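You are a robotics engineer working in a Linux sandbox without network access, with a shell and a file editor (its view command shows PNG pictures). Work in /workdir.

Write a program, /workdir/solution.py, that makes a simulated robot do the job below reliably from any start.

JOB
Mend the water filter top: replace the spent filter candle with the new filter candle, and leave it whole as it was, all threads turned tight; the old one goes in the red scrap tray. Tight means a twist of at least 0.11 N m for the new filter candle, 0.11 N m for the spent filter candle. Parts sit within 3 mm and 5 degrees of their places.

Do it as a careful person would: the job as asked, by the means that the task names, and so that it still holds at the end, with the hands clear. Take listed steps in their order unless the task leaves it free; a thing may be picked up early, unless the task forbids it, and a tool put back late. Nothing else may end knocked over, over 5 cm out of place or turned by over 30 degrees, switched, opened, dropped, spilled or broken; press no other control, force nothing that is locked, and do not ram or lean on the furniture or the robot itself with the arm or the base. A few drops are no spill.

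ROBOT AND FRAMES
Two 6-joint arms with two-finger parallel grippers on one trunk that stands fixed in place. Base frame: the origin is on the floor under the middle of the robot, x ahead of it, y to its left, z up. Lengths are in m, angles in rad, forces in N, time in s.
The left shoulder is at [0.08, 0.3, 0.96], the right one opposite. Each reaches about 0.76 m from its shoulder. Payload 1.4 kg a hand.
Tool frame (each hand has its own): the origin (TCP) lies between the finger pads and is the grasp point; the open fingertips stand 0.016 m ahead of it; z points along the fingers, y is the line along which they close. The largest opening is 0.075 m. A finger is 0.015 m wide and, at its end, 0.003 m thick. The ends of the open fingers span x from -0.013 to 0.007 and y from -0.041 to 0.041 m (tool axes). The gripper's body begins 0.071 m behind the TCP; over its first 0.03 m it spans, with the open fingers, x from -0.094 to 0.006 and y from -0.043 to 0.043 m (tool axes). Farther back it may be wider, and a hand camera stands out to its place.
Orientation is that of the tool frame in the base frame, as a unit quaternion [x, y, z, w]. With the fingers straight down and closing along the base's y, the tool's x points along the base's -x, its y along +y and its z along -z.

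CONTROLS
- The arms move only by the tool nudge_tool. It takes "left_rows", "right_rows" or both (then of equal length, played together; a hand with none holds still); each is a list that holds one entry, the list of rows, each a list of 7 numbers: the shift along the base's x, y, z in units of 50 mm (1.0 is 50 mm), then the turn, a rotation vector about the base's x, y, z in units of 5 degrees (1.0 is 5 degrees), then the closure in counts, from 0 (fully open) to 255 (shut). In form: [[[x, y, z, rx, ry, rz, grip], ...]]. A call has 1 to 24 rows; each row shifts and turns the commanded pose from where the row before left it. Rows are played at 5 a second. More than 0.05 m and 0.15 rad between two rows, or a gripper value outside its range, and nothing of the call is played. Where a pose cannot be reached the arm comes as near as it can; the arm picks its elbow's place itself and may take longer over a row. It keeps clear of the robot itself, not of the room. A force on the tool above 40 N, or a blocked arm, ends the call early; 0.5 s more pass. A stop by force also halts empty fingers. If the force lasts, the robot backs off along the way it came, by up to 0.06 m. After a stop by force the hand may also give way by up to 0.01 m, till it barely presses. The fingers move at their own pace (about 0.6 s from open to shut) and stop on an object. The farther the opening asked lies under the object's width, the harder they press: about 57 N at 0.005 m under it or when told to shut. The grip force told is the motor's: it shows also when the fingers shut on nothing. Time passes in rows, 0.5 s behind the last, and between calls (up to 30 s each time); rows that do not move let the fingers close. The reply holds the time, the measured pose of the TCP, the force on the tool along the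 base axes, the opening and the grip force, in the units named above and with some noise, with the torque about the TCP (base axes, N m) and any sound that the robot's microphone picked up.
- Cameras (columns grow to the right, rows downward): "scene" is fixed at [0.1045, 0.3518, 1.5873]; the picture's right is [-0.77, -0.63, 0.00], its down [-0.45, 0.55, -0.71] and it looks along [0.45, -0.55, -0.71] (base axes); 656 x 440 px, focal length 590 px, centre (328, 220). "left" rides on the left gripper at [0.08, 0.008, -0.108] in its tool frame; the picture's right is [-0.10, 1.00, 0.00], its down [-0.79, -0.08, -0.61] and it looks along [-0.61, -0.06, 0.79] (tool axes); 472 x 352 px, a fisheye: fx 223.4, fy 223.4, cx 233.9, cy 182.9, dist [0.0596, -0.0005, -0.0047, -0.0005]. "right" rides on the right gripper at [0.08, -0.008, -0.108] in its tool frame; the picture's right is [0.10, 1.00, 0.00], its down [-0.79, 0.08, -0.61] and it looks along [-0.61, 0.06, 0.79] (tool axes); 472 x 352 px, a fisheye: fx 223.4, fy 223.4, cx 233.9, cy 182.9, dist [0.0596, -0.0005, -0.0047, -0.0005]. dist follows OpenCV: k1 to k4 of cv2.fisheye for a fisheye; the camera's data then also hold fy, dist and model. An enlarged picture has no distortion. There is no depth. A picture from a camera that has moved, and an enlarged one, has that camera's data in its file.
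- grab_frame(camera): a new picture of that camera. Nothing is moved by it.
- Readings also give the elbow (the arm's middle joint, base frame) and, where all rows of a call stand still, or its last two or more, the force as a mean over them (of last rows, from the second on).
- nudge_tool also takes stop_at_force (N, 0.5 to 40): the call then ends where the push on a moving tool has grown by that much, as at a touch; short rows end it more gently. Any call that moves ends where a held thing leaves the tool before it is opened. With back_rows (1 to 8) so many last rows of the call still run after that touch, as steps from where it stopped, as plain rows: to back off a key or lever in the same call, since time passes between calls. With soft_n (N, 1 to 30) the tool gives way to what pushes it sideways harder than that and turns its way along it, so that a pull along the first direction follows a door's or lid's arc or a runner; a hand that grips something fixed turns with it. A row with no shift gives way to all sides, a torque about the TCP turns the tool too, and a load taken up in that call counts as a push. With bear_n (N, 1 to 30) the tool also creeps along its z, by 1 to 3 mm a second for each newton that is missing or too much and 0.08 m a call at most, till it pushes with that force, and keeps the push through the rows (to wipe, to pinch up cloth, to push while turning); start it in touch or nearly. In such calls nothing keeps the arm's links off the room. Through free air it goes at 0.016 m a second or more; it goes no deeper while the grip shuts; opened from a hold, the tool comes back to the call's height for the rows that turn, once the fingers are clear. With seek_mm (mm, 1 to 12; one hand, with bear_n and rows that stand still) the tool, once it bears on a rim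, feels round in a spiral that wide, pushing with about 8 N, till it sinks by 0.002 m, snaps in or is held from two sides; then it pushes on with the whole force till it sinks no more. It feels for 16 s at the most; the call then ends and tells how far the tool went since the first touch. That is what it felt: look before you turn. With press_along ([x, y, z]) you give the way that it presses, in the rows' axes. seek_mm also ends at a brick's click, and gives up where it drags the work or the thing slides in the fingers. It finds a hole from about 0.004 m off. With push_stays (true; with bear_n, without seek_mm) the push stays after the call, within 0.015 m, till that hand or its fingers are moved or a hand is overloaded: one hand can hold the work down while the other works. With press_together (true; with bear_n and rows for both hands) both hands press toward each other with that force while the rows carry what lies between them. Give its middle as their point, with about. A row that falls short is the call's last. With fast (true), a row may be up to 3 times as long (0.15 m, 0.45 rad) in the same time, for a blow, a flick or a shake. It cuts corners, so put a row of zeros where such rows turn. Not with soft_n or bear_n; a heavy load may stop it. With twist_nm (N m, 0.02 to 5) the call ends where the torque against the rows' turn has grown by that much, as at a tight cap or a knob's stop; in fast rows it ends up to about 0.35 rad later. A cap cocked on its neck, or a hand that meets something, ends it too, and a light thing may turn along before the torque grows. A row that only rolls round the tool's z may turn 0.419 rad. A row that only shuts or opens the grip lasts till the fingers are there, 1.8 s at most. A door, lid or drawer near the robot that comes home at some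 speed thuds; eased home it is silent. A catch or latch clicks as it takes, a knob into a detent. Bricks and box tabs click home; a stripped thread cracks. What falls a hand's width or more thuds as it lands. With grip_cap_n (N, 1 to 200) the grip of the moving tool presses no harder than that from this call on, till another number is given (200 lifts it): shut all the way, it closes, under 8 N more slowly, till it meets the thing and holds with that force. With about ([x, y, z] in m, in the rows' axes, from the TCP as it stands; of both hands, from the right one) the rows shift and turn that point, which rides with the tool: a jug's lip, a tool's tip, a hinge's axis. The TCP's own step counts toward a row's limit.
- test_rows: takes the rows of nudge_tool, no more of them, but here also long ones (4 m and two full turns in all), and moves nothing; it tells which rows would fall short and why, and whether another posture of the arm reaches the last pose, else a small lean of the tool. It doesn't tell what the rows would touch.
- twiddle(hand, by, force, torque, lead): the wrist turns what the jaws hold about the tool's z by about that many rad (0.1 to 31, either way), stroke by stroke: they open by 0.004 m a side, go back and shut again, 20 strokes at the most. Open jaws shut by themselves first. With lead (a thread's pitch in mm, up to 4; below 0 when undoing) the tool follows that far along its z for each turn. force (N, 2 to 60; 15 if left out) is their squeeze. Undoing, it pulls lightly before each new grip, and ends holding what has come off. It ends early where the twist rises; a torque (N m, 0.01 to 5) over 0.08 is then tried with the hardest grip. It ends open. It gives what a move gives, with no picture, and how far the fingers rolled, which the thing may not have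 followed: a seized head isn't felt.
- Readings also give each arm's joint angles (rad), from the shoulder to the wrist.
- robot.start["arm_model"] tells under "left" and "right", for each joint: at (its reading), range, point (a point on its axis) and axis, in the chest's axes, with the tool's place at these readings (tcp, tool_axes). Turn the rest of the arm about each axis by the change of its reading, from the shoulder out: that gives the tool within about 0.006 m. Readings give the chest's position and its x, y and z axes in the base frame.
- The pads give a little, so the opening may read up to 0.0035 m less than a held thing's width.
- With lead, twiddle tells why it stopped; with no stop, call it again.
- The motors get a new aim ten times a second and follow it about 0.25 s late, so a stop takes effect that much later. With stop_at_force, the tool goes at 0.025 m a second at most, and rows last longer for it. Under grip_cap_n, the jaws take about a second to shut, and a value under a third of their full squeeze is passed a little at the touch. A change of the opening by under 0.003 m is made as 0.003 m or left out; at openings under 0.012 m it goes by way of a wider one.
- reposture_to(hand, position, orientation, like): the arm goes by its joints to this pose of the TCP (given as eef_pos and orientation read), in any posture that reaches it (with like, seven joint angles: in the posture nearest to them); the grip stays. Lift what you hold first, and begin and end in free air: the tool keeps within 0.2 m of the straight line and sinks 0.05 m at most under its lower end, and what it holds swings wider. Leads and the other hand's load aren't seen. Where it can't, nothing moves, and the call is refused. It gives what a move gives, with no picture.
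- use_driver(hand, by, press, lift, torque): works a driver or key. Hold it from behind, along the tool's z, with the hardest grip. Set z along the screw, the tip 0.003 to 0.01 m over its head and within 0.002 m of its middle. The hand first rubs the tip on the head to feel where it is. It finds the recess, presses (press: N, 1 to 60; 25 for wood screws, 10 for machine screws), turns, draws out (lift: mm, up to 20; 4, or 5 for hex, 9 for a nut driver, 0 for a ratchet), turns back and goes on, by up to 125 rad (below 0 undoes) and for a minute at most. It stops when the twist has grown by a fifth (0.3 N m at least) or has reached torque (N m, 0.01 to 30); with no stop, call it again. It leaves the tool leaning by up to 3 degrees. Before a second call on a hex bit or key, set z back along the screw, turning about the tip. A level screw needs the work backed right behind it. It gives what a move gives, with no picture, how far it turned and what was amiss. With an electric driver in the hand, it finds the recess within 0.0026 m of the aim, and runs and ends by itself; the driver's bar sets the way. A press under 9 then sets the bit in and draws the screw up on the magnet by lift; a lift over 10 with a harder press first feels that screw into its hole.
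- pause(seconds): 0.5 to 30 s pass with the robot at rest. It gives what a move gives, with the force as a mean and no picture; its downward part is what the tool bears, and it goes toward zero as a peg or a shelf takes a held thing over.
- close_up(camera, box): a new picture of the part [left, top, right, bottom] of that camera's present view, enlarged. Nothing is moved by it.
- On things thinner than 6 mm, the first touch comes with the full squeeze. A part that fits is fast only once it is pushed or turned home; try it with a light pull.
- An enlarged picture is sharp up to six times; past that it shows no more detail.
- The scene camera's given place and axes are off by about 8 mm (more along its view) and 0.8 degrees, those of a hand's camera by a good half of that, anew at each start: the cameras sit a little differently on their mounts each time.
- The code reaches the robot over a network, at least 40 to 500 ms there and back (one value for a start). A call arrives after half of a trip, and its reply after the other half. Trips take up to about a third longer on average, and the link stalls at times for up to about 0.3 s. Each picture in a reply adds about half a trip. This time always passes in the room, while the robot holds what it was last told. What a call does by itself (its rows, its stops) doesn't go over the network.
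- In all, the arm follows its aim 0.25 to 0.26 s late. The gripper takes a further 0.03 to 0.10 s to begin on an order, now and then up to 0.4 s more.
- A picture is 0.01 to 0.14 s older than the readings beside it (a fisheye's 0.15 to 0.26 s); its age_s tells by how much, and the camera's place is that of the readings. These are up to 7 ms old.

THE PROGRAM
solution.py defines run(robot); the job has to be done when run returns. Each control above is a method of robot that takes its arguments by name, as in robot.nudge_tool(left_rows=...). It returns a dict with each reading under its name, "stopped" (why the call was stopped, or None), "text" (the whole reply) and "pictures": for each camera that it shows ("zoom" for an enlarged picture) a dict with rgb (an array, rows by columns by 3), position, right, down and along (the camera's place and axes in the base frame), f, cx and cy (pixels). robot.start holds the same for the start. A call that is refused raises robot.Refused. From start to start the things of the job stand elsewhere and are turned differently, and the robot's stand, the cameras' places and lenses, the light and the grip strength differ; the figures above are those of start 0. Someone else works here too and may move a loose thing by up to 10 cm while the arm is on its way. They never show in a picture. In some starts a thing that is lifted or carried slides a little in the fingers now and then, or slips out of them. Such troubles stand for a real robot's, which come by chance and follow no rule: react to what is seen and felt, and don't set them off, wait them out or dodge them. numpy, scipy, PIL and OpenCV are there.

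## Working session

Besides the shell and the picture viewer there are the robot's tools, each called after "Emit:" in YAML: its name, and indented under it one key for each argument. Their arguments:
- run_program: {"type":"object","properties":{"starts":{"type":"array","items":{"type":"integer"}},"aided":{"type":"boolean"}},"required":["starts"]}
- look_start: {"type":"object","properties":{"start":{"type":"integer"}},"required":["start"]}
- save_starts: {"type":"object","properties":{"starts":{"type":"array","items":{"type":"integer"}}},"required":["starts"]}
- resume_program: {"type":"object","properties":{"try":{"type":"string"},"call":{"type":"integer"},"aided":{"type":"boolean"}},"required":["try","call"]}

Start 0 reads:
time_s: 0.0
left_eef_pos: [0.3048, 0.3001, 1.0205]
left_orientation: [0.006, 1.0, 0.004, 0.001]
left_contact_force: [-0.6, 1.2, 0.2]
left_torque: [-0.03, -0.01, 0.02]
left_finger_gap: 0.0749
left_grasp_force: 0.0
left_joint angles: [0.007, 0.073, 0.0, 1.588, 1.478, 1.58, -0.005]
left_elbow: [0.0989, 0.3001, 1.223]
right_eef_pos: [0.2856, -0.2706, 1.0218]
right_orientation: [-0.001, 1.0, 0.003, -0.001]
right_contact_force: [-1.0, 0.3, -0.2]
right_torque: [-0.02, -0.04, 0.0]
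right_finger_gap: 0.0749
right_grasp_force: 0.1
right_joint angles: [0.105, 0.007, 0.0, 1.651, 1.482, 1.564, 0.103]
right_elbow: [0.0821, -0.298, 1.2241]
chest position: [-0.0001, -0.0001, 0.9602]
chest axes: [[1.0, 0.0, 0.0], [0.0, 1.0, 0.0], [0.0, 0.0, 1.0]]
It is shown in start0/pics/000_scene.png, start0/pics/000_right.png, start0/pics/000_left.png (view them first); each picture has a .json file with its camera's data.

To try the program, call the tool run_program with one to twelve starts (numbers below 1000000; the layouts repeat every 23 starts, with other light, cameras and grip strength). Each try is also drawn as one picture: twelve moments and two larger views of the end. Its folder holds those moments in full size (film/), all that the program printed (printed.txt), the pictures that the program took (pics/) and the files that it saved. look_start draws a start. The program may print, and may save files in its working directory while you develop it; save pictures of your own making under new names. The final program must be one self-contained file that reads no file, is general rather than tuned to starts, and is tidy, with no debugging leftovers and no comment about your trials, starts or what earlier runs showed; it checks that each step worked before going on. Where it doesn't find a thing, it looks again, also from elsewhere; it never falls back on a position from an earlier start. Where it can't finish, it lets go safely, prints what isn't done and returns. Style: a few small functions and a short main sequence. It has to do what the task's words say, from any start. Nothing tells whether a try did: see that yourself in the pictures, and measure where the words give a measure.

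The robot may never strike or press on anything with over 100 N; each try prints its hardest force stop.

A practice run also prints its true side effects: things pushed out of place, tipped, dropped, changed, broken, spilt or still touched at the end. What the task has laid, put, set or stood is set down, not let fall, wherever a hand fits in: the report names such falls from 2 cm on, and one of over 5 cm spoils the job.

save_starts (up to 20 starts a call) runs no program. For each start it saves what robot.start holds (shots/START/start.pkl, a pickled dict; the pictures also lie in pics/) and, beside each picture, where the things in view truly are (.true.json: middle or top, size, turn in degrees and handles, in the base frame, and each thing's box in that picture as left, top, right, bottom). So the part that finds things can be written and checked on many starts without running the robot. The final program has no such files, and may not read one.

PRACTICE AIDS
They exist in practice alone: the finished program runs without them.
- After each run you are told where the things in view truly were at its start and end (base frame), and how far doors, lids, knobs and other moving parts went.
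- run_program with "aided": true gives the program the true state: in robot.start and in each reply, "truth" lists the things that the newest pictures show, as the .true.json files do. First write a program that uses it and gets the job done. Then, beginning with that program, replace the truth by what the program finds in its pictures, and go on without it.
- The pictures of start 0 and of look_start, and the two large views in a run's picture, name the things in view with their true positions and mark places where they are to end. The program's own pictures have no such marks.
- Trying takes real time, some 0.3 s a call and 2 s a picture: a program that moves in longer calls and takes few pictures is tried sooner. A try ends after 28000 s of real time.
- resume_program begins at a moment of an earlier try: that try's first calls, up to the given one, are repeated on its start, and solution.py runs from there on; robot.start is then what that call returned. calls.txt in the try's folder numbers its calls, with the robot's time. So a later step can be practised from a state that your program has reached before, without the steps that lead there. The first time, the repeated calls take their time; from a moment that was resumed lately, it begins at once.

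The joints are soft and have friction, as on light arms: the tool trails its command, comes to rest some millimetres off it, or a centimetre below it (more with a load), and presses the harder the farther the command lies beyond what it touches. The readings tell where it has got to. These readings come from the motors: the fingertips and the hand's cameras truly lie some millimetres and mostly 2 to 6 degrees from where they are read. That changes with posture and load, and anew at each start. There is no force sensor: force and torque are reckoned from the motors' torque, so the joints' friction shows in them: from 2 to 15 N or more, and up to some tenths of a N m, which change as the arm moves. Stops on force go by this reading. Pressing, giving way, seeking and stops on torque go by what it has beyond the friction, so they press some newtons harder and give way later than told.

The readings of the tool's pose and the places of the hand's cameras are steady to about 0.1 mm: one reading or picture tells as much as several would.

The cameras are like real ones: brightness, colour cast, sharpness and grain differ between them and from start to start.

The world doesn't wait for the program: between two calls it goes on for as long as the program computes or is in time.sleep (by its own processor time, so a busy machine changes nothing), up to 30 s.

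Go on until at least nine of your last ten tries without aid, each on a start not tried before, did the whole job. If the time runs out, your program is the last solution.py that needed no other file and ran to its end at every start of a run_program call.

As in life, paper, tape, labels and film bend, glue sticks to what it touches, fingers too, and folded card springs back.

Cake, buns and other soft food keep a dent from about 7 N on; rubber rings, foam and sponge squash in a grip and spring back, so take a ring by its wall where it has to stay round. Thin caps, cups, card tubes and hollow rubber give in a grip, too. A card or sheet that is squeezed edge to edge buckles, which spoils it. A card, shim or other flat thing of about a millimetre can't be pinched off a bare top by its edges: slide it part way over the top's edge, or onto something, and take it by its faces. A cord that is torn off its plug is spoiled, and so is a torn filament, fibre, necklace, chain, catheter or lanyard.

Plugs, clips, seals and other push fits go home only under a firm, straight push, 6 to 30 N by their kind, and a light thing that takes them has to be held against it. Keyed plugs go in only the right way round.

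```bash
cd /workdir; ls -laR . | head -50; cat start0/pics/*.json; nproc; free -g; python3 -c "import cv2, scipy, numpy; print(cv2.__version__, scipy.__version__, numpy.__version__)"; pip list 2>/dev/null
```

```text
.:
total 16
drwxr-xr-x  4 agent agent 4096 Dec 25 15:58 .
drwxr-xr-x 22 root  root  4096 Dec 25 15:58 ..
drwxr-xr-x  2 agent agent 4096 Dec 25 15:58 pics
drwxr-xr-x  3 agent agent 4096 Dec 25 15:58 start0

./pics:
total 8
drwxr-xr-x 2 agent agent 4096 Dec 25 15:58 .
drwxr-xr-x 4 agent agent 4096 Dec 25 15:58 ..

./start0:
total 12
drwxr-xr-x 3 agent agent 4096 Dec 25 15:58 .
drwxr-xr-x 4 agent agent 4096 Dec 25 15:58 ..
drwxr-xr-x 2 agent agent 4096 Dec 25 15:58 pics

./start0/pics:
total 988
drwxr-xr-x 2 agent agent   4096 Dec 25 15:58 .
drwxr-xr-x 3 agent agent   4096 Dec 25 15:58 ..
-rw-r--r-- 1 agent agent    275 Jan  1  1970 000_left.json
-rw-r--r-- 1 agent agent 258738 Jan  1  1970 000_left.png
-rw-r--r-- 1 agent agent    274 Jan  1  1970 000_right.json
-rw-r--r-- 1 agent agent 237569 Jan  1  1970 000_right.png
-rw-r--r-- 1 agent agent    198 Jan  1  1970 000_scene.json
-rw-r--r-- 1 agent agent 486058 Jan  1  1970 000_scene.png
{"position": [0.2258, 0.3068, 1.1271], "right": [0.109, 0.994, 0.0076], "down": [0.7856, -0.0909, 0.6121], "along": [0.6091, -0.0607, -0.7907], "f": 223.4, "cx": 233.9, "cy": 182.9, "fy": 223.4, "dist": [0.0596, -0.0005, -0.0047, -0.0005], "model": "fisheye", "age_s": 0.224}{"position": [0.2064, -0.279, 1.1295], "right": [-0.099, 0.9951, 0.0062], "down": [0.7876, 0.0745, 0.6116], "along": [0.6081, 0.0654, -0.7912], "f": 223.4, "cx": 233.9, "cy": 182.9, "fy": 223.4, "dist": [0.0596, -0.0005, -0.0047, -0.0005], "model": "fisheye", "age_s": 0.21}{"position": [0.1045, 0.3518, 1.5873], "right": [-0.7741, -0.6331, 0.0], "down": [-0.4471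, 0.5467, -0.7079], "along": [0.4482, -0.548, -0.7063], "f": 590.5, "cx": 328.0, "cy": 220.0, "age_s": 0.102}2
               total        used        free      shared  buff/cache   available
Mem:               3           0           3           0           0           3
Swap:              0           0           0
4.12.0 1.16.1 2.3.5
```

View /workdir/start0/pics/000_scene.png

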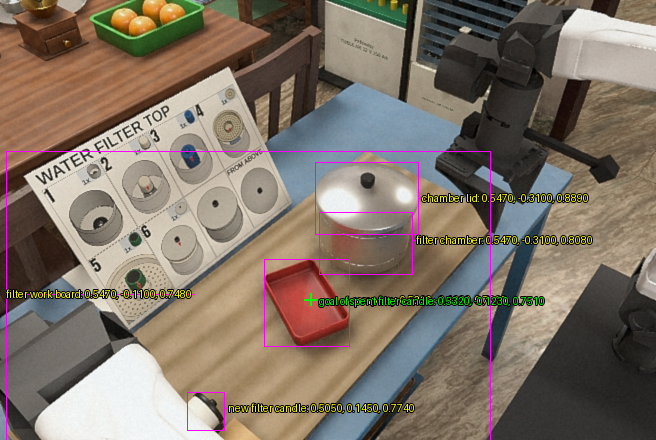

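View /workdir/start0/pics/000_right.png

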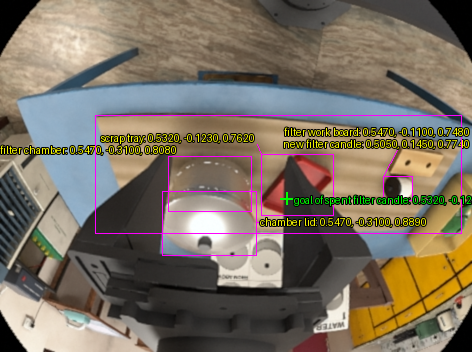

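View /workdir/start0/pics/000_left.png

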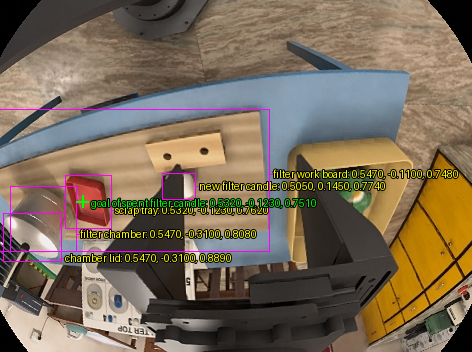

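Emit:
save_starts:
  starts: [0,1,2,3,4,5,6,7,8,9,10,11]

```text
shots/0: start.pkl, pics/000_scene.true.json, pics/000_right.true.json, pics/000_left.true.json
shots/1: start.pkl, pics/000_scene.true.json, pics/000_right.true.json, pics/000_left.true.json
shots/2: start.pkl, pics/000_scene.true.json, pics/000_right.true.json, pics/000_left.true.json
shots/3: start.pkl, pics/000_scene.true.json, pics/000_right.true.json, pics/000_left.true.json
shots/4: start.pkl, pics/000_scene.true.json, pics/000_right.true.json, pics/000_left.true.json
shots/5: start.pkl, pics/000_scene.true.json, pics/000_right.true.json, pics/000_left.true.json
shots/6: start.pkl, pics/000_scene.true.json, pics/000_right.true.json, pics/000_left.true.json
shots/7: start.pkl, pics/000_scene.true.json, pics/000_right.true.json, pics/000_left.true.json
shots/8: start.pkl, pics/000_scene.true.json, pics/000_right.true.json, pics/000_left.true.json
shots/9: start.pkl, pics/000_scene.true.json, pics/000_right.true.json, pics/000_left.true.json
shots/10: start.pkl, pics/000_scene.true.json, pics/000_right.true.json, pics/000_left.true.json
shots/11: start.pkl, pics/000_scene.true.json, pics/000_right.true.json, pics/000_left.true.json
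```

```bash
cd /workdir; cat > solution.py <<'EOF'
import numpy as np
def run(robot):
    print(robot.start.keys())
    print({k:v for k,v in robot.start.items() if k not in('pictures',)})
    for box in ([20,60,300,330],[30,140,140,250],[100,110,200,220],[150,80,260,190],[70,230,190,340],[140,190,250,290],[200,150,300,250],[300,150,430,280],[160,370,260,440]):
        r=robot.close_up(camera="scene",box=box)
        print(r['text'])
EOF
```

```text
(no output)
```

Emit:
run_program:
  starts: [0]
  aided: true

```text
start 0: the program ran to its end; ended at 1 s after 9 calls; force stops 0; side effects: none; picture: runs/002_start0/film.png
truly, at the start (base frame, m): chamber lid middle [0.547, -0.31, 0.889], turned -90.0 degrees; new filter candle middle [0.505, 0.145, 0.774], turned 13.0 degrees; red scrap tray top [0.532, -0.123, 0.751], turned 66.0 degrees; filter chamber middle [0.547, -0.31, 0.808], turned -90.0 degrees; scrap tray middle [0.532, -0.123, 0.762], turned -24.0 degrees; filter work board middle [0.547, -0.11, 0.748], turned -90.0 degrees
truly, at the end (base frame, m): chamber lid middle [0.547, -0.31, 0.889], turned -90.0 degrees; new filter candle middle [0.505, 0.145, 0.774], turned 13.0 degrees; red scrap tray top [0.532, -0.123, 0.751], turned 66.0 degrees; filter chamber middle [0.547, -0.31, 0.808], turned -90.0 degrees; scrap tray middle [0.532, -0.123, 0.762], turned -24.0 degrees; filter work board middle [0.547, -0.11, 0.748], turned -90.0 degrees
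lt': 95, 'foot_top_z': [0.735, 0.813]}, {'name': 'red scrap tray', 'top': [0.532, -0.123, 0.751], 'size': [0.09, 0.14], 'yaw': 66.0}, {'name': 'filter chamber', 'centre': [0.547, -0.31, 0.808], 'size': [0.17, 0.17, 0.122], 'yaw': -90.0, 'tilt': 0, 'foot_top_z': [0.747, 0.869]}, {'name': 'scrap tray', 'centre': [0.532, -0.123, 0.762], 'size': [0.15, 0.1, 0.03], 'yaw': -24.0, 'tilt': 0, 'foot_top_z': [0.747, 0.777]}, {'name': 'filter work board', 'centre': [0.547, -0.11, 0.748], 'size': [0.88, 0.34, 0.026], 'yaw': -90.0, 'tilt': 0, 'foot_top_z': [0.735, 0.761]}], 'arm_model': {'left': {'at': [0.00646, 0.07278, 0.0, 1.58912, 1.47864, 1.57882, -0.00541], 'range': [[-2.58309, 3.01942], [-1.53589, 2.05949], [0.0, 0.0], [0.03491, 3.05433], [-1.53589, 1.53589], [0.03491, 3.10669], [-2.05949, 2.05949]], 'point': [[0.06, 0.3, -0.0409], [0.08, 0.2998, 0.0], [0.08, 0.2998, 0.0], [0.0992, 0.2997, 0.2633], [0.3486, 0.2981, 0.3008], [0.3882, 0.2979, 0.2268], [0.3488, 0.2984, 0.1915]], 'axis': [[0.0, 0.0, -1.0], [0.0064, 1.0, 0.0], [0.0, 0.0, 0.0], [0.0064, 1.0, 0.0], [0.0064, 1.0, 0.0], [1.0, -0.0064, 0.0012], [-0.0013, -0.008, 1.0]], 'slides': [False, False, False, False, False, False, False], 'tcp': [0.3049, 0.3, 0.0604], 'tool_axes': [[-0.9999, 0.0118, -0.0012], [0.0118, 0.9999, 0.008], [0.0013, 0.008, -1.0]]}, 'right': {'at': [0.10437, 0.00768, 0.0, 1.65161, 1.48248, 1.56399, 0.10297], 'range': [[-2.58309, 3.01942], [-1.53589, 2.05949], [0.0, 0.0], [0.03491, 3.05433], [-1.53589, 1.53589], [0.03491, 3.10669], [-2.05949, 2.05949]], 'point': [[0.06, -0.3, -0.0409], [0.0799, -0.2979, 0.0], [0.0799, -0.2979, 0.0], [0.0819, -0.2977, 0.264], [0.3299, -0.2717, 0.3021], [0.3692, -0.2676, 0.2281], [0.3298, -0.2715, 0.1928]], 'axis': [[0.0, 0.0, 1.0], [-0.1043, 0.9946, 0.0], [0.0, 0.0, 0.0],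 [-0.1043, 0.9946, 0.0], [-0.1043, 0.9946, 0.0], [-0.9946, -0.1043, 0.0003], [-0.001, 0.0068, -1.0]], 'slides': [False, False, False, False, False, False, False], 'tcp': [0.2857, -0.2707, 0.0618], 'tool_axes': [[-1.0, -0.0015, 0.001], [-0.0015, 1.0, 0.0068], [-0.001, 0.0068, -1.0]]}}}
1.63 times; it has an f, cx and cy of its own
4.00 times; it has an f, cx and cy of its own
4.00 times; it has an f, cx and cy of its own
4.00 times; it has an f, cx and cy of its own
4.00 times; it has an f, cx and cy of its own
4.40 times; it has an f, cx and cy of its own
4.40 times; it has an f, cx and cy of its own
3.38 times; it has an f, cx and cy of its own
6.29 times; it has an f, cx and cy of its own
```

```bash
cd /workdir; ls -R runs/002_start0 | head -60; cat runs/002_start0/printed.txt | head -c 5000; echo; ls shots/0 shots/0/pics; cat shots/0/pics/*true.json
```

```text
runs/002_start0:
calls.txt
film
film.png
pics
printed.txt
solution.py

runs/002_start0/film:
00_0s.png
01_0s.png
02_0s.png
03_0s.png
04_0s.png
05_0s.png
06_1s.png
07_1s.png
08_1s.png
09_1s.png
10_1s.png
11_1s.png

runs/002_start0/pics:
000_left.json
000_left.png
000_right.json
000_right.png
000_scene.json
000_scene.png
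001_zoom.json
001_zoom.png
002_zoom.json
002_zoom.png
003_zoom.json
003_zoom.png
004_zoom.json
004_zoom.png
005_zoom.json
005_zoom.png
006_zoom.json
006_zoom.png
007_zoom.json
007_zoom.png
008_zoom.json
008_zoom.png
009_zoom.json
009_zoom.png
dict_keys(['stopped', 'text', 'time_s', 'left_eef_pos', 'left_orientation', 'left_contact_force', 'left_torque', 'left_finger_gap', 'left_grasp_force', 'left_joint angles', 'left_elbow', 'right_eef_pos', 'right_orientation', 'right_contact_force', 'right_torque', 'right_finger_gap', 'right_grasp_force', 'right_joint angles', 'right_elbow', 'chest position', 'chest axes', 'truth', 'pictures', 'arm_model'])
{'stopped': None, 'text': 'time_s: 0.0\nleft_eef_pos: [0.3048, 0.3001, 1.0205]\nleft_orientation: [0.006, 1.0, 0.004, 0.001]\nleft_contact_force: [-0.6, 1.2, 0.2]\nleft_torque: [-0.03, -0.01, 0.02]\nleft_finger_gap: 0.0749\nleft_grasp_force: 0.0\nleft_joint angles: [0.007, 0.073, 0.0, 1.588, 1.478, 1.58, -0.005]\nleft_elbow: [0.0989, 0.3001, 1.223]\nright_eef_pos: [0.2856, -0.2706, 1.0218]\nright_orientation: [-0.001, 1.0, 0.003, -0.001]\nright_contact_force: [-1.0, 0.3, -0.2]\nright_torque: [-0.02, -0.04, 0.0]\nright_finger_gap: 0.0749\nright_grasp_force: 0.1\nright_joint angles: [0.105, 0.007, 0.0, 1.651, 1.482, 1.564, 0.103]\nright_elbow: [0.0821, -0.298, 1.2241]\nchest position: [-0.0001, -0.0001, 0.9602]\nchest axes: [[1.0, 0.0, 0.0], [0.0, 1.0, 0.0], [0.0, 0.0, 1.0]]', 'time_s': 0.0, 'left_eef_pos': [0.3048, 0.3001, 1.0205], 'left_orientation': [0.006, 1.0, 0.004, 0.001], 'left_contact_force': [-0.6, 1.2, 0.2], 'left_torque': [-0.03, -0.01, 0.02], 'left_finger_gap': 0.0749, 'left_grasp_force': 0.0, 'left_joint angles': [0.007, 0.073, 0.0, 1.588, 1.478, 1.58, -0.005], 'left_elbow': [0.0989, 0.3001, 1.223], 'right_eef_pos': [0.2856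, -0.2706, 1.0218], 'right_orientation': [-0.001, 1.0, 0.003, -0.001], 'right_contact_force': [-1.0, 0.3, -0.2], 'right_torque': [-0.02, -0.04, 0.0], 'right_finger_gap': 0.0749, 'right_grasp_force': 0.1, 'right_joint angles': [0.105, 0.007, 0.0, 1.651, 1.482, 1.564, 0.103], 'right_elbow': [0.0821, -0.298, 1.2241], 'chest position': [-0.0001, -0.0001, 0.9602], 'chest axes': [[1.0, 0.0, 0.0], [0.0, 1.0, 0.0], [0.0, 0.0, 1.0]], 'truth': [{'name': 'chamber lid', 'centre': [0.547, -0.31, 0.889], 'size': [0.186, 0.186, 0.05], 'yaw': -90.0, 'tilt': 0, 'foot_top_z': [0.864, 0.914]}, {'name': 'new filter candle', 'centre': [0.505, 0.145, 0.774], 'size': [0.057, 0.057, 0.069], 'yaw': 13.0, 'tilt': 95, 'foot_top_z': [0.735, 0.813]}, {'name': 'red scrap tray', 'top': [0.532, -0.123, 0.751], 'size': [0.09, 0.14], 'yaw': 66.0}, {'name': 'filter chamber', 'centre': [0.547, -0.31, 0.808], 'size': [0.17, 0.17, 0.122], 'yaw': -90.0, 'tilt': 0, 'foot_top_z': [0.747, 0.869]}, {'name': 'scrap tray', 'centre': [0.532, -0.123, 0.762], 'size': [0.15, 0.1, 0.03], 'yaw': -24.0, 'tilt': 0, 'foot_top_z': [0.747, 0.777]}, {'name': 'filter work board', 'centre': [0.547, -0.11, 0.748], 'size': [0.88, 0.34, 0.026], 'yaw': -90.0, 'tilt': 0, 'foot_top_z': [0.735, 0.761]}], 'arm_model': {'left': {'at': [0.00646, 0.07278, 0.0, 1.58912, 1.47864, 1.57882, -0.00541], 'range': [[-2.58309, 3.01942], [-1.53589, 2.05949], [0.0, 0.0], [0.03491, 3.05433], [-1.53589, 1.53589], [0.03491, 3.10669], [-2.05949, 2.05949]], 'point': [[0.06, 0.3, -0.0409], [0.08, 0.2998, 0.0], [0.08, 0.2998, 0.0], [0.0992, 0.2997, 0.2633], [0.3486, 0.2981, 0.3008], [0.3882, 0.2979, 0.2268], [0.3488, 0.2984, 0.1915]], 'axis': [[0.0, 0.0, -1.0], [0.0064, 1.0, 0.0], [0.0, 0.0, 0.0], [0.0064, 1.0, 0.0], [0.0064, 1.0, 0.0], [1.0, -0.0064, 0.0012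], [-0.0013, -0.008, 1.0]], 'slides': [False, False, False, False, False, False, False], 'tcp': [0.3049, 0.3, 0.0604], 'tool_axes': [[-0.9999, 0.0118, -0.0012], [0.0118, 0.9999, 0.008], [0.0013, 0.008, -1.0]]}, 'right': {'at': [0.10437, 0.00768, 0.0, 1.65161, 1.48248, 1.56399, 0.10297], 'range': [[-2.58309, 3.01942], [-1.53589, 2.05949], [0.0, 0.0], [0.03491, 3.05433], [-1.53589, 1.53589], [0.03491, 3.10669], [-2.05949, 2.05949]], 'point': [[0.06, -0.3, -0.0409], [0.0799, -0.2979, 0.0], [0.0799, -0.2979, 0.0], [0.0819, -0.2977, 0.264], [0.3299, -0.2717, 0.3021], [0.3692, -0.2676, 0.2281], [0.3298, -0.2715, 0.1928]], 'axis': [[0.0, 0.0, 1.0], [-0.1043, 0.9946, 0.0], [0.0, 0.0, 0.0], [-0.1043, 0.9946, 0.0], [-0.1043, 0.9946, 0.0], [-0.9946, -0.1043, 0.0003], [-0.001, 0.0068, -1.0]], 'slides': [False, False, False, False, False, False, False], 'tcp': [0.2857, -0.2707, 0.0618], 'tool_axes': [[-1.0, -0.0015, 0.001], [-0.0015, 1.0, 0.0068], [-0.001, 0.0068, -1.0]]}}}
1.63 times; it has an f, cx and cy of its own
4.00 times; it has an f, cx and cy of its own
4.00 times; it has an f, cx and cy of its own
4.00 times; it has an f, cx and cy of its own
4.00 times; it has an f, cx and cy of its own
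4.40 times; it has an f, cx and cy of its own
4.40 times; it has an f, cx and cy of its own
3.38 times; it has an f, cx and cy of its own
6.29 times; it has an f, cx and cy of its own

shots/0:
pics
start.pkl

shots/0/pics:
000_left.json
000_left.png
000_left.true.json
000_right.json
000_right.png
000_right.true.json
000_scene.json
000_scene.png
000_scene.true.json
{"time_s": 0.0, "things": [{"name": "chamber lid", "centre": [0.547, -0.31, 0.889], "size": [0.186, 0.186, 0.05], "yaw": -90.0, "tilt": 0, "foot_top_z": [0.864, 0.914], "box": [3, 213, 61, 261]}, {"name": "new filter candle", "centre": [0.505, 0.145, 0.774], "size": [0.057, 0.057, 0.069], "yaw": 13.0, "tilt": 95, "foot_top_z": [0.735, 0.813], "box": [162, 173, 195, 199]}, {"name": "red scrap tray", "top": [0.532, -0.123, 0.751], "size": [0.09, 0.14], "yaw": 66.0}, {"name": "filter chamber", "centre": [0.547, -0.31, 0.808], "size": [0.17, 0.17, 0.122], "yaw": -90.0, "tilt": 0, "foot_top_z": [0.747, 0.869], "box": [10, 186, 76, 251]}, {"name": "scrap tray", "centre": [0.532, -0.123, 0.762], "size": [0.15, 0.1, 0.03], "yaw": -24.0, "tilt": 0, "foot_top_z": [0.747, 0.777], "box": [65, 175, 111, 228]}, {"name": "filter work board", "centre": [0.547, -0.11, 0.748], "size": [0.88, 0.34, 0.026], "yaw": -90.0, "tilt": 0, "foot_top_z": [0.735, 0.761], "box": [-12, 109, 269, 251]}]}{"time_s": 0.0, "things": [{"name": "chamber lid", "centre": [0.547, -0.31, 0.889], "size": [0.186, 0.186, 0.05], "yaw": -90.0, "tilt": 0, "foot_top_z": [0.864, 0.914], "box": [162, 191, 256, 255]}, {"name": "new filter candle", "centre": [0.505, 0.145, 0.774], "size": [0.057, 0.057, 0.069], "yaw": 13.0, "tilt": 95, "foot_top_z": [0.735, 0.813], "box": [383, 176, 412, 200]}, {"name": "red scrap tray", "top": [0.532, -0.123, 0.751], "size": [0.09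, 0.14], "yaw": 66.0}, {"name": "filter chamber", "centre": [0.547, -0.31, 0.808], "size": [0.17, 0.17, 0.122], "yaw": -90.0, "tilt": 0, "foot_top_z": [0.747, 0.869], "box": [168, 156, 251, 211]}, {"name": "scrap tray", "centre": [0.532, -0.123, 0.762], "size": [0.15, 0.1, 0.03], "yaw": -24.0, "tilt": 0, "foot_top_z": [0.747, 0.777], "box": [261, 154, 333, 215]}, {"name": "filter work board", "centre": [0.547, -0.11, 0.748], "size": [0.88, 0.34, 0.026], "yaw": -90.0, "tilt": 0, "foot_top_z": [0.735, 0.761], "box": [95, 115, 461, 233]}]}{"time_s": 0.0, "things": [{"name": "chamber lid", "centre": [0.547, -0.31, 0.889], "size": [0.186, 0.186, 0.05], "yaw": -90.0, "tilt": 0, "foot_top_z": [0.864, 0.914], "box": [315, 162, 418, 234]}, {"name": "new filter candle", "centre": [0.505, 0.145, 0.774], "size": [0.057, 0.057, 0.069], "yaw": 13.0, "tilt": 95, "foot_top_z": [0.735, 0.813], "box": [187, 392, 224, 430]}, {"name": "red scrap tray", "top": [0.532, -0.123, 0.751], "size": [0.09, 0.14], "yaw": 66.0}, {"name": "filter chamber", "centre": [0.547, -0.31, 0.808], "size": [0.17, 0.17, 0.122], "yaw": -90.0, "tilt": 0, "foot_top_z": [0.747, 0.869], "box": [319, 212, 412, 274]}, {"name": "scrap tray", "centre": [0.532, -0.123, 0.762], "size": [0.15, 0.1, 0.03], "yaw": -24.0, "tilt": 0, "foot_top_z": [0.747, 0.777], "box": [264, 259, 349, 346]}, {"name": "filter work board", "centre": [0.547, -0.11, 0.748], "size": [0.88, 0.34, 0.026], "yaw": -90.0, "tilt": 0, "foot_top_z": [0.735, 0.761], "box": [6, 151, 490, 440]}]}
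```

```bash
cd /workdir; mkdir -p tmp; cat > mont.py <<'EOF'
import sys
from PIL import Image, ImageDraw
def mont(files,out,cols=3,w=None):
    ims=[Image.open(f).convert('RGB') for f in files]
    if w: ims=[i.resize((w,int(i.height*w/i.width)),Image.LANCZOS) for i in ims]
    W=max(i.width for i in ims);H=max(i.height for i in ims)
    rows=(len(ims)+cols-1)//cols
    M=Image.new('RGB',(W*cols,H*rows))
    for k,i in enumerate(ims):
        ImageDraw.Draw(i).text((3,3),'/'.join(files[k].split('/')[-3:]),fill=(255,255,0))
        M.paste(i,((k%cols)*W,(k//cols)*H))
    M.save(out)
if __name__=='__main__':
    mont(sys.argv[4:],sys.argv[1],int(sys.argv[2]),int(sys.argv[3]) or None)
EOF
python3 mont.py tmp/a.png 3 0 runs/002_start0/pics/00[2-9]_zoom.png
```

```text
(no output)
```

View /workdir/tmp/a.png

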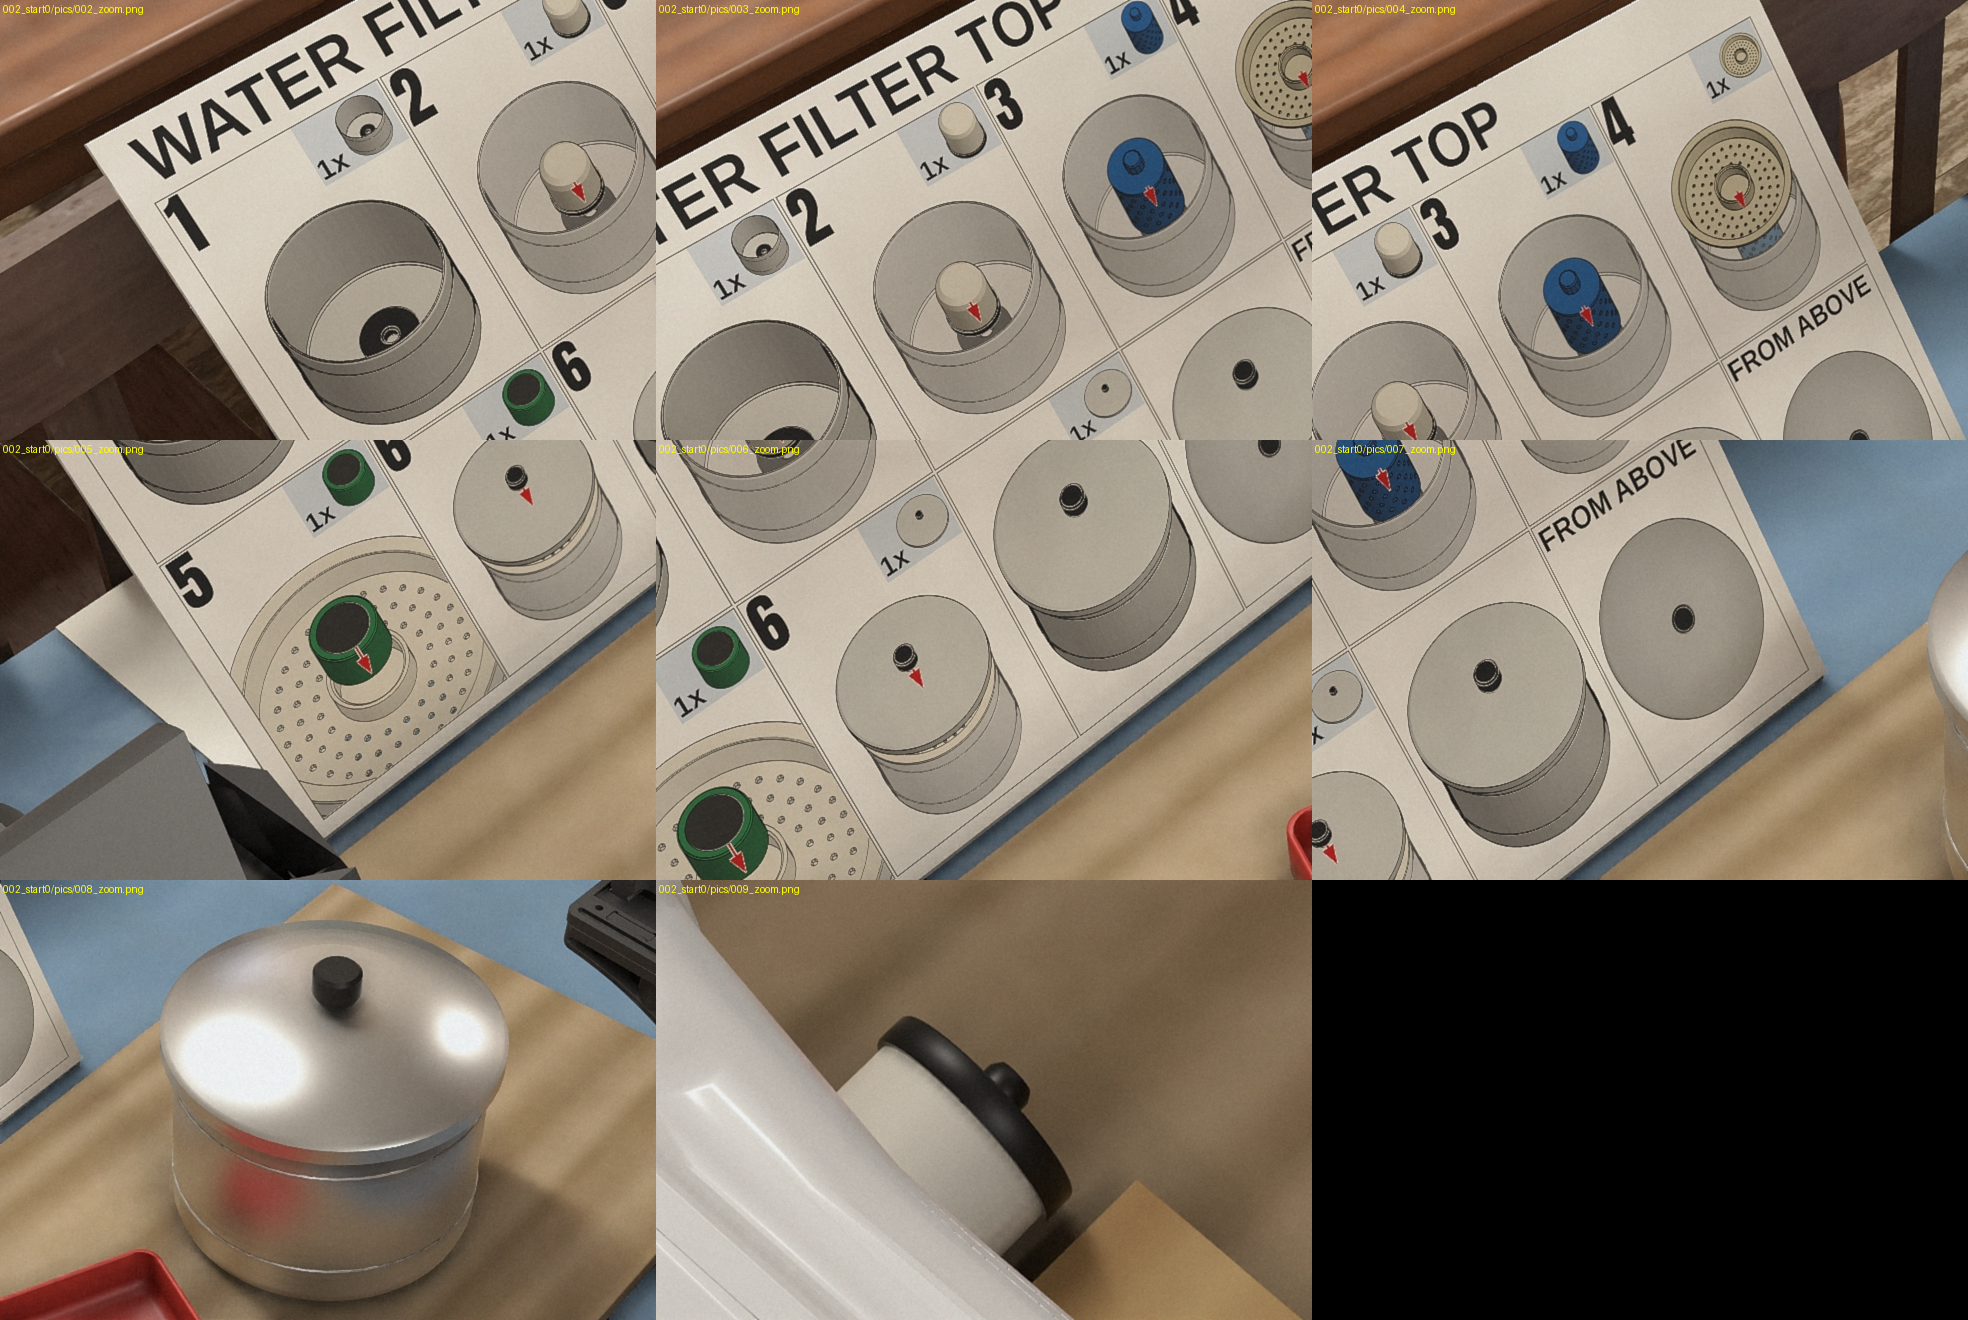

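```bash
cd /workdir; python3 mont.py tmp/a.png 3 0 $(for i in 0 1 2 3 4 5 6 7 8 9 10 11; do echo shots/$i/pics/000_scene.png; done); python3 - <<'EOF'
import json,glob
for i in range(12):
    th={}
    for c in ['scene','left','right']:
        for t in json.load(open(f'shots/{i}/pics/000_{c}.true.json'))['things']:
            th[t['name']]=t
    print(i)
    for n,t in th.items():
        print('   ',n,t.get('centre',t.get('top')),t['size'],t['yaw'],t.get('tilt'),t.get('foot_top_z'))
EOF
```

```text
0
    chamber lid [0.547, -0.31, 0.889] [0.186, 0.186, 0.05] -90.0 0 [0.864, 0.914]
    new filter candle [0.505, 0.145, 0.774] [0.057, 0.057, 0.069] 13.0 95 [0.735, 0.813]
    red scrap tray [0.532, -0.123, 0.751] [0.09, 0.14] 66.0 None None
    filter chamber [0.547, -0.31, 0.808] [0.17, 0.17, 0.122] -90.0 0 [0.747, 0.869]
    scrap tray [0.532, -0.123, 0.762] [0.15, 0.1, 0.03] -24.0 0 [0.747, 0.777]
    filter work board [0.547, -0.11, 0.748] [0.88, 0.34, 0.026] -90.0 0 [0.735, 0.761]
1
    chamber lid [0.497, -0.21, 0.889] [0.186, 0.186, 0.05] -90.0 0 [0.864, 0.914]
    new filter candle [0.478, 0.26, 0.774] [0.057, 0.057, 0.069] 141.0 95 [0.733, 0.815]
    red scrap tray [0.516, 0.066, 0.751] [0.09, 0.14] 14.0 None None
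    filter chamber [0.497, -0.21, 0.808] [0.17, 0.17, 0.122] -90.0 0 [0.747, 0.869]
    scrap tray [0.516, 0.066, 0.762] [0.15, 0.1, 0.03] -76.0 0 [0.747, 0.777]
    filter work board [0.497, -0.01, 0.748] [0.88, 0.34, 0.026] -90.0 0 [0.735, 0.761]
2
    chamber lid [0.497, -0.21, 0.889] [0.186, 0.186, 0.05] -90.0 0 [0.864, 0.914]
    new filter candle [0.46, 0.299, 0.774] [0.057, 0.057, 0.069] 96.0 95 [0.735, 0.813]
    red scrap tray [0.426, 0.114, 0.751] [0.09, 0.14] 137.0 None None
    filter chamber [0.497, -0.21, 0.808] [0.17, 0.17, 0.122] -90.0 0 [0.747, 0.869]
    scrap tray [0.426, 0.114, 0.762] [0.15, 0.1, 0.03] 47.0 0 [0.747, 0.777]
    filter work board [0.497, -0.01, 0.748] [0.88, 0.34, 0.026] -90.0 0 [0.735, 0.761]
3
    chamber lid [0.547, -0.36, 0.889] [0.186, 0.186, 0.05] -90.0 0 [0.864, 0.914]
    new filter candle [0.507, 0.055, 0.774] [0.057, 0.057, 0.069] -102.0 95 [0.735, 0.813]
    red scrap tray [0.502, -0.084, 0.751] [0.09, 0.14] -89.0 None None
    filter chamber [0.547, -0.36, 0.808] [0.17, 0.17, 0.122] -90.0 0 [0.747, 0.869]
    scrap tray [0.502, -0.084, 0.762] [0.15, 0.1, 0.03] -179.0 0 [0.747, 0.777]
    filter work board [0.547, -0.16, 0.748] [0.88, 0.34, 0.026] -90.0 0 [0.735, 0.761]
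    washing basket [0.62, 0.455, 0.78] [0.32, 0.25, 0.09] 0.0 0 [0.735, 0.825]Traceback (most recent call last):
  File "<stdin>", line 9, in <module>
KeyError: 'size'
```

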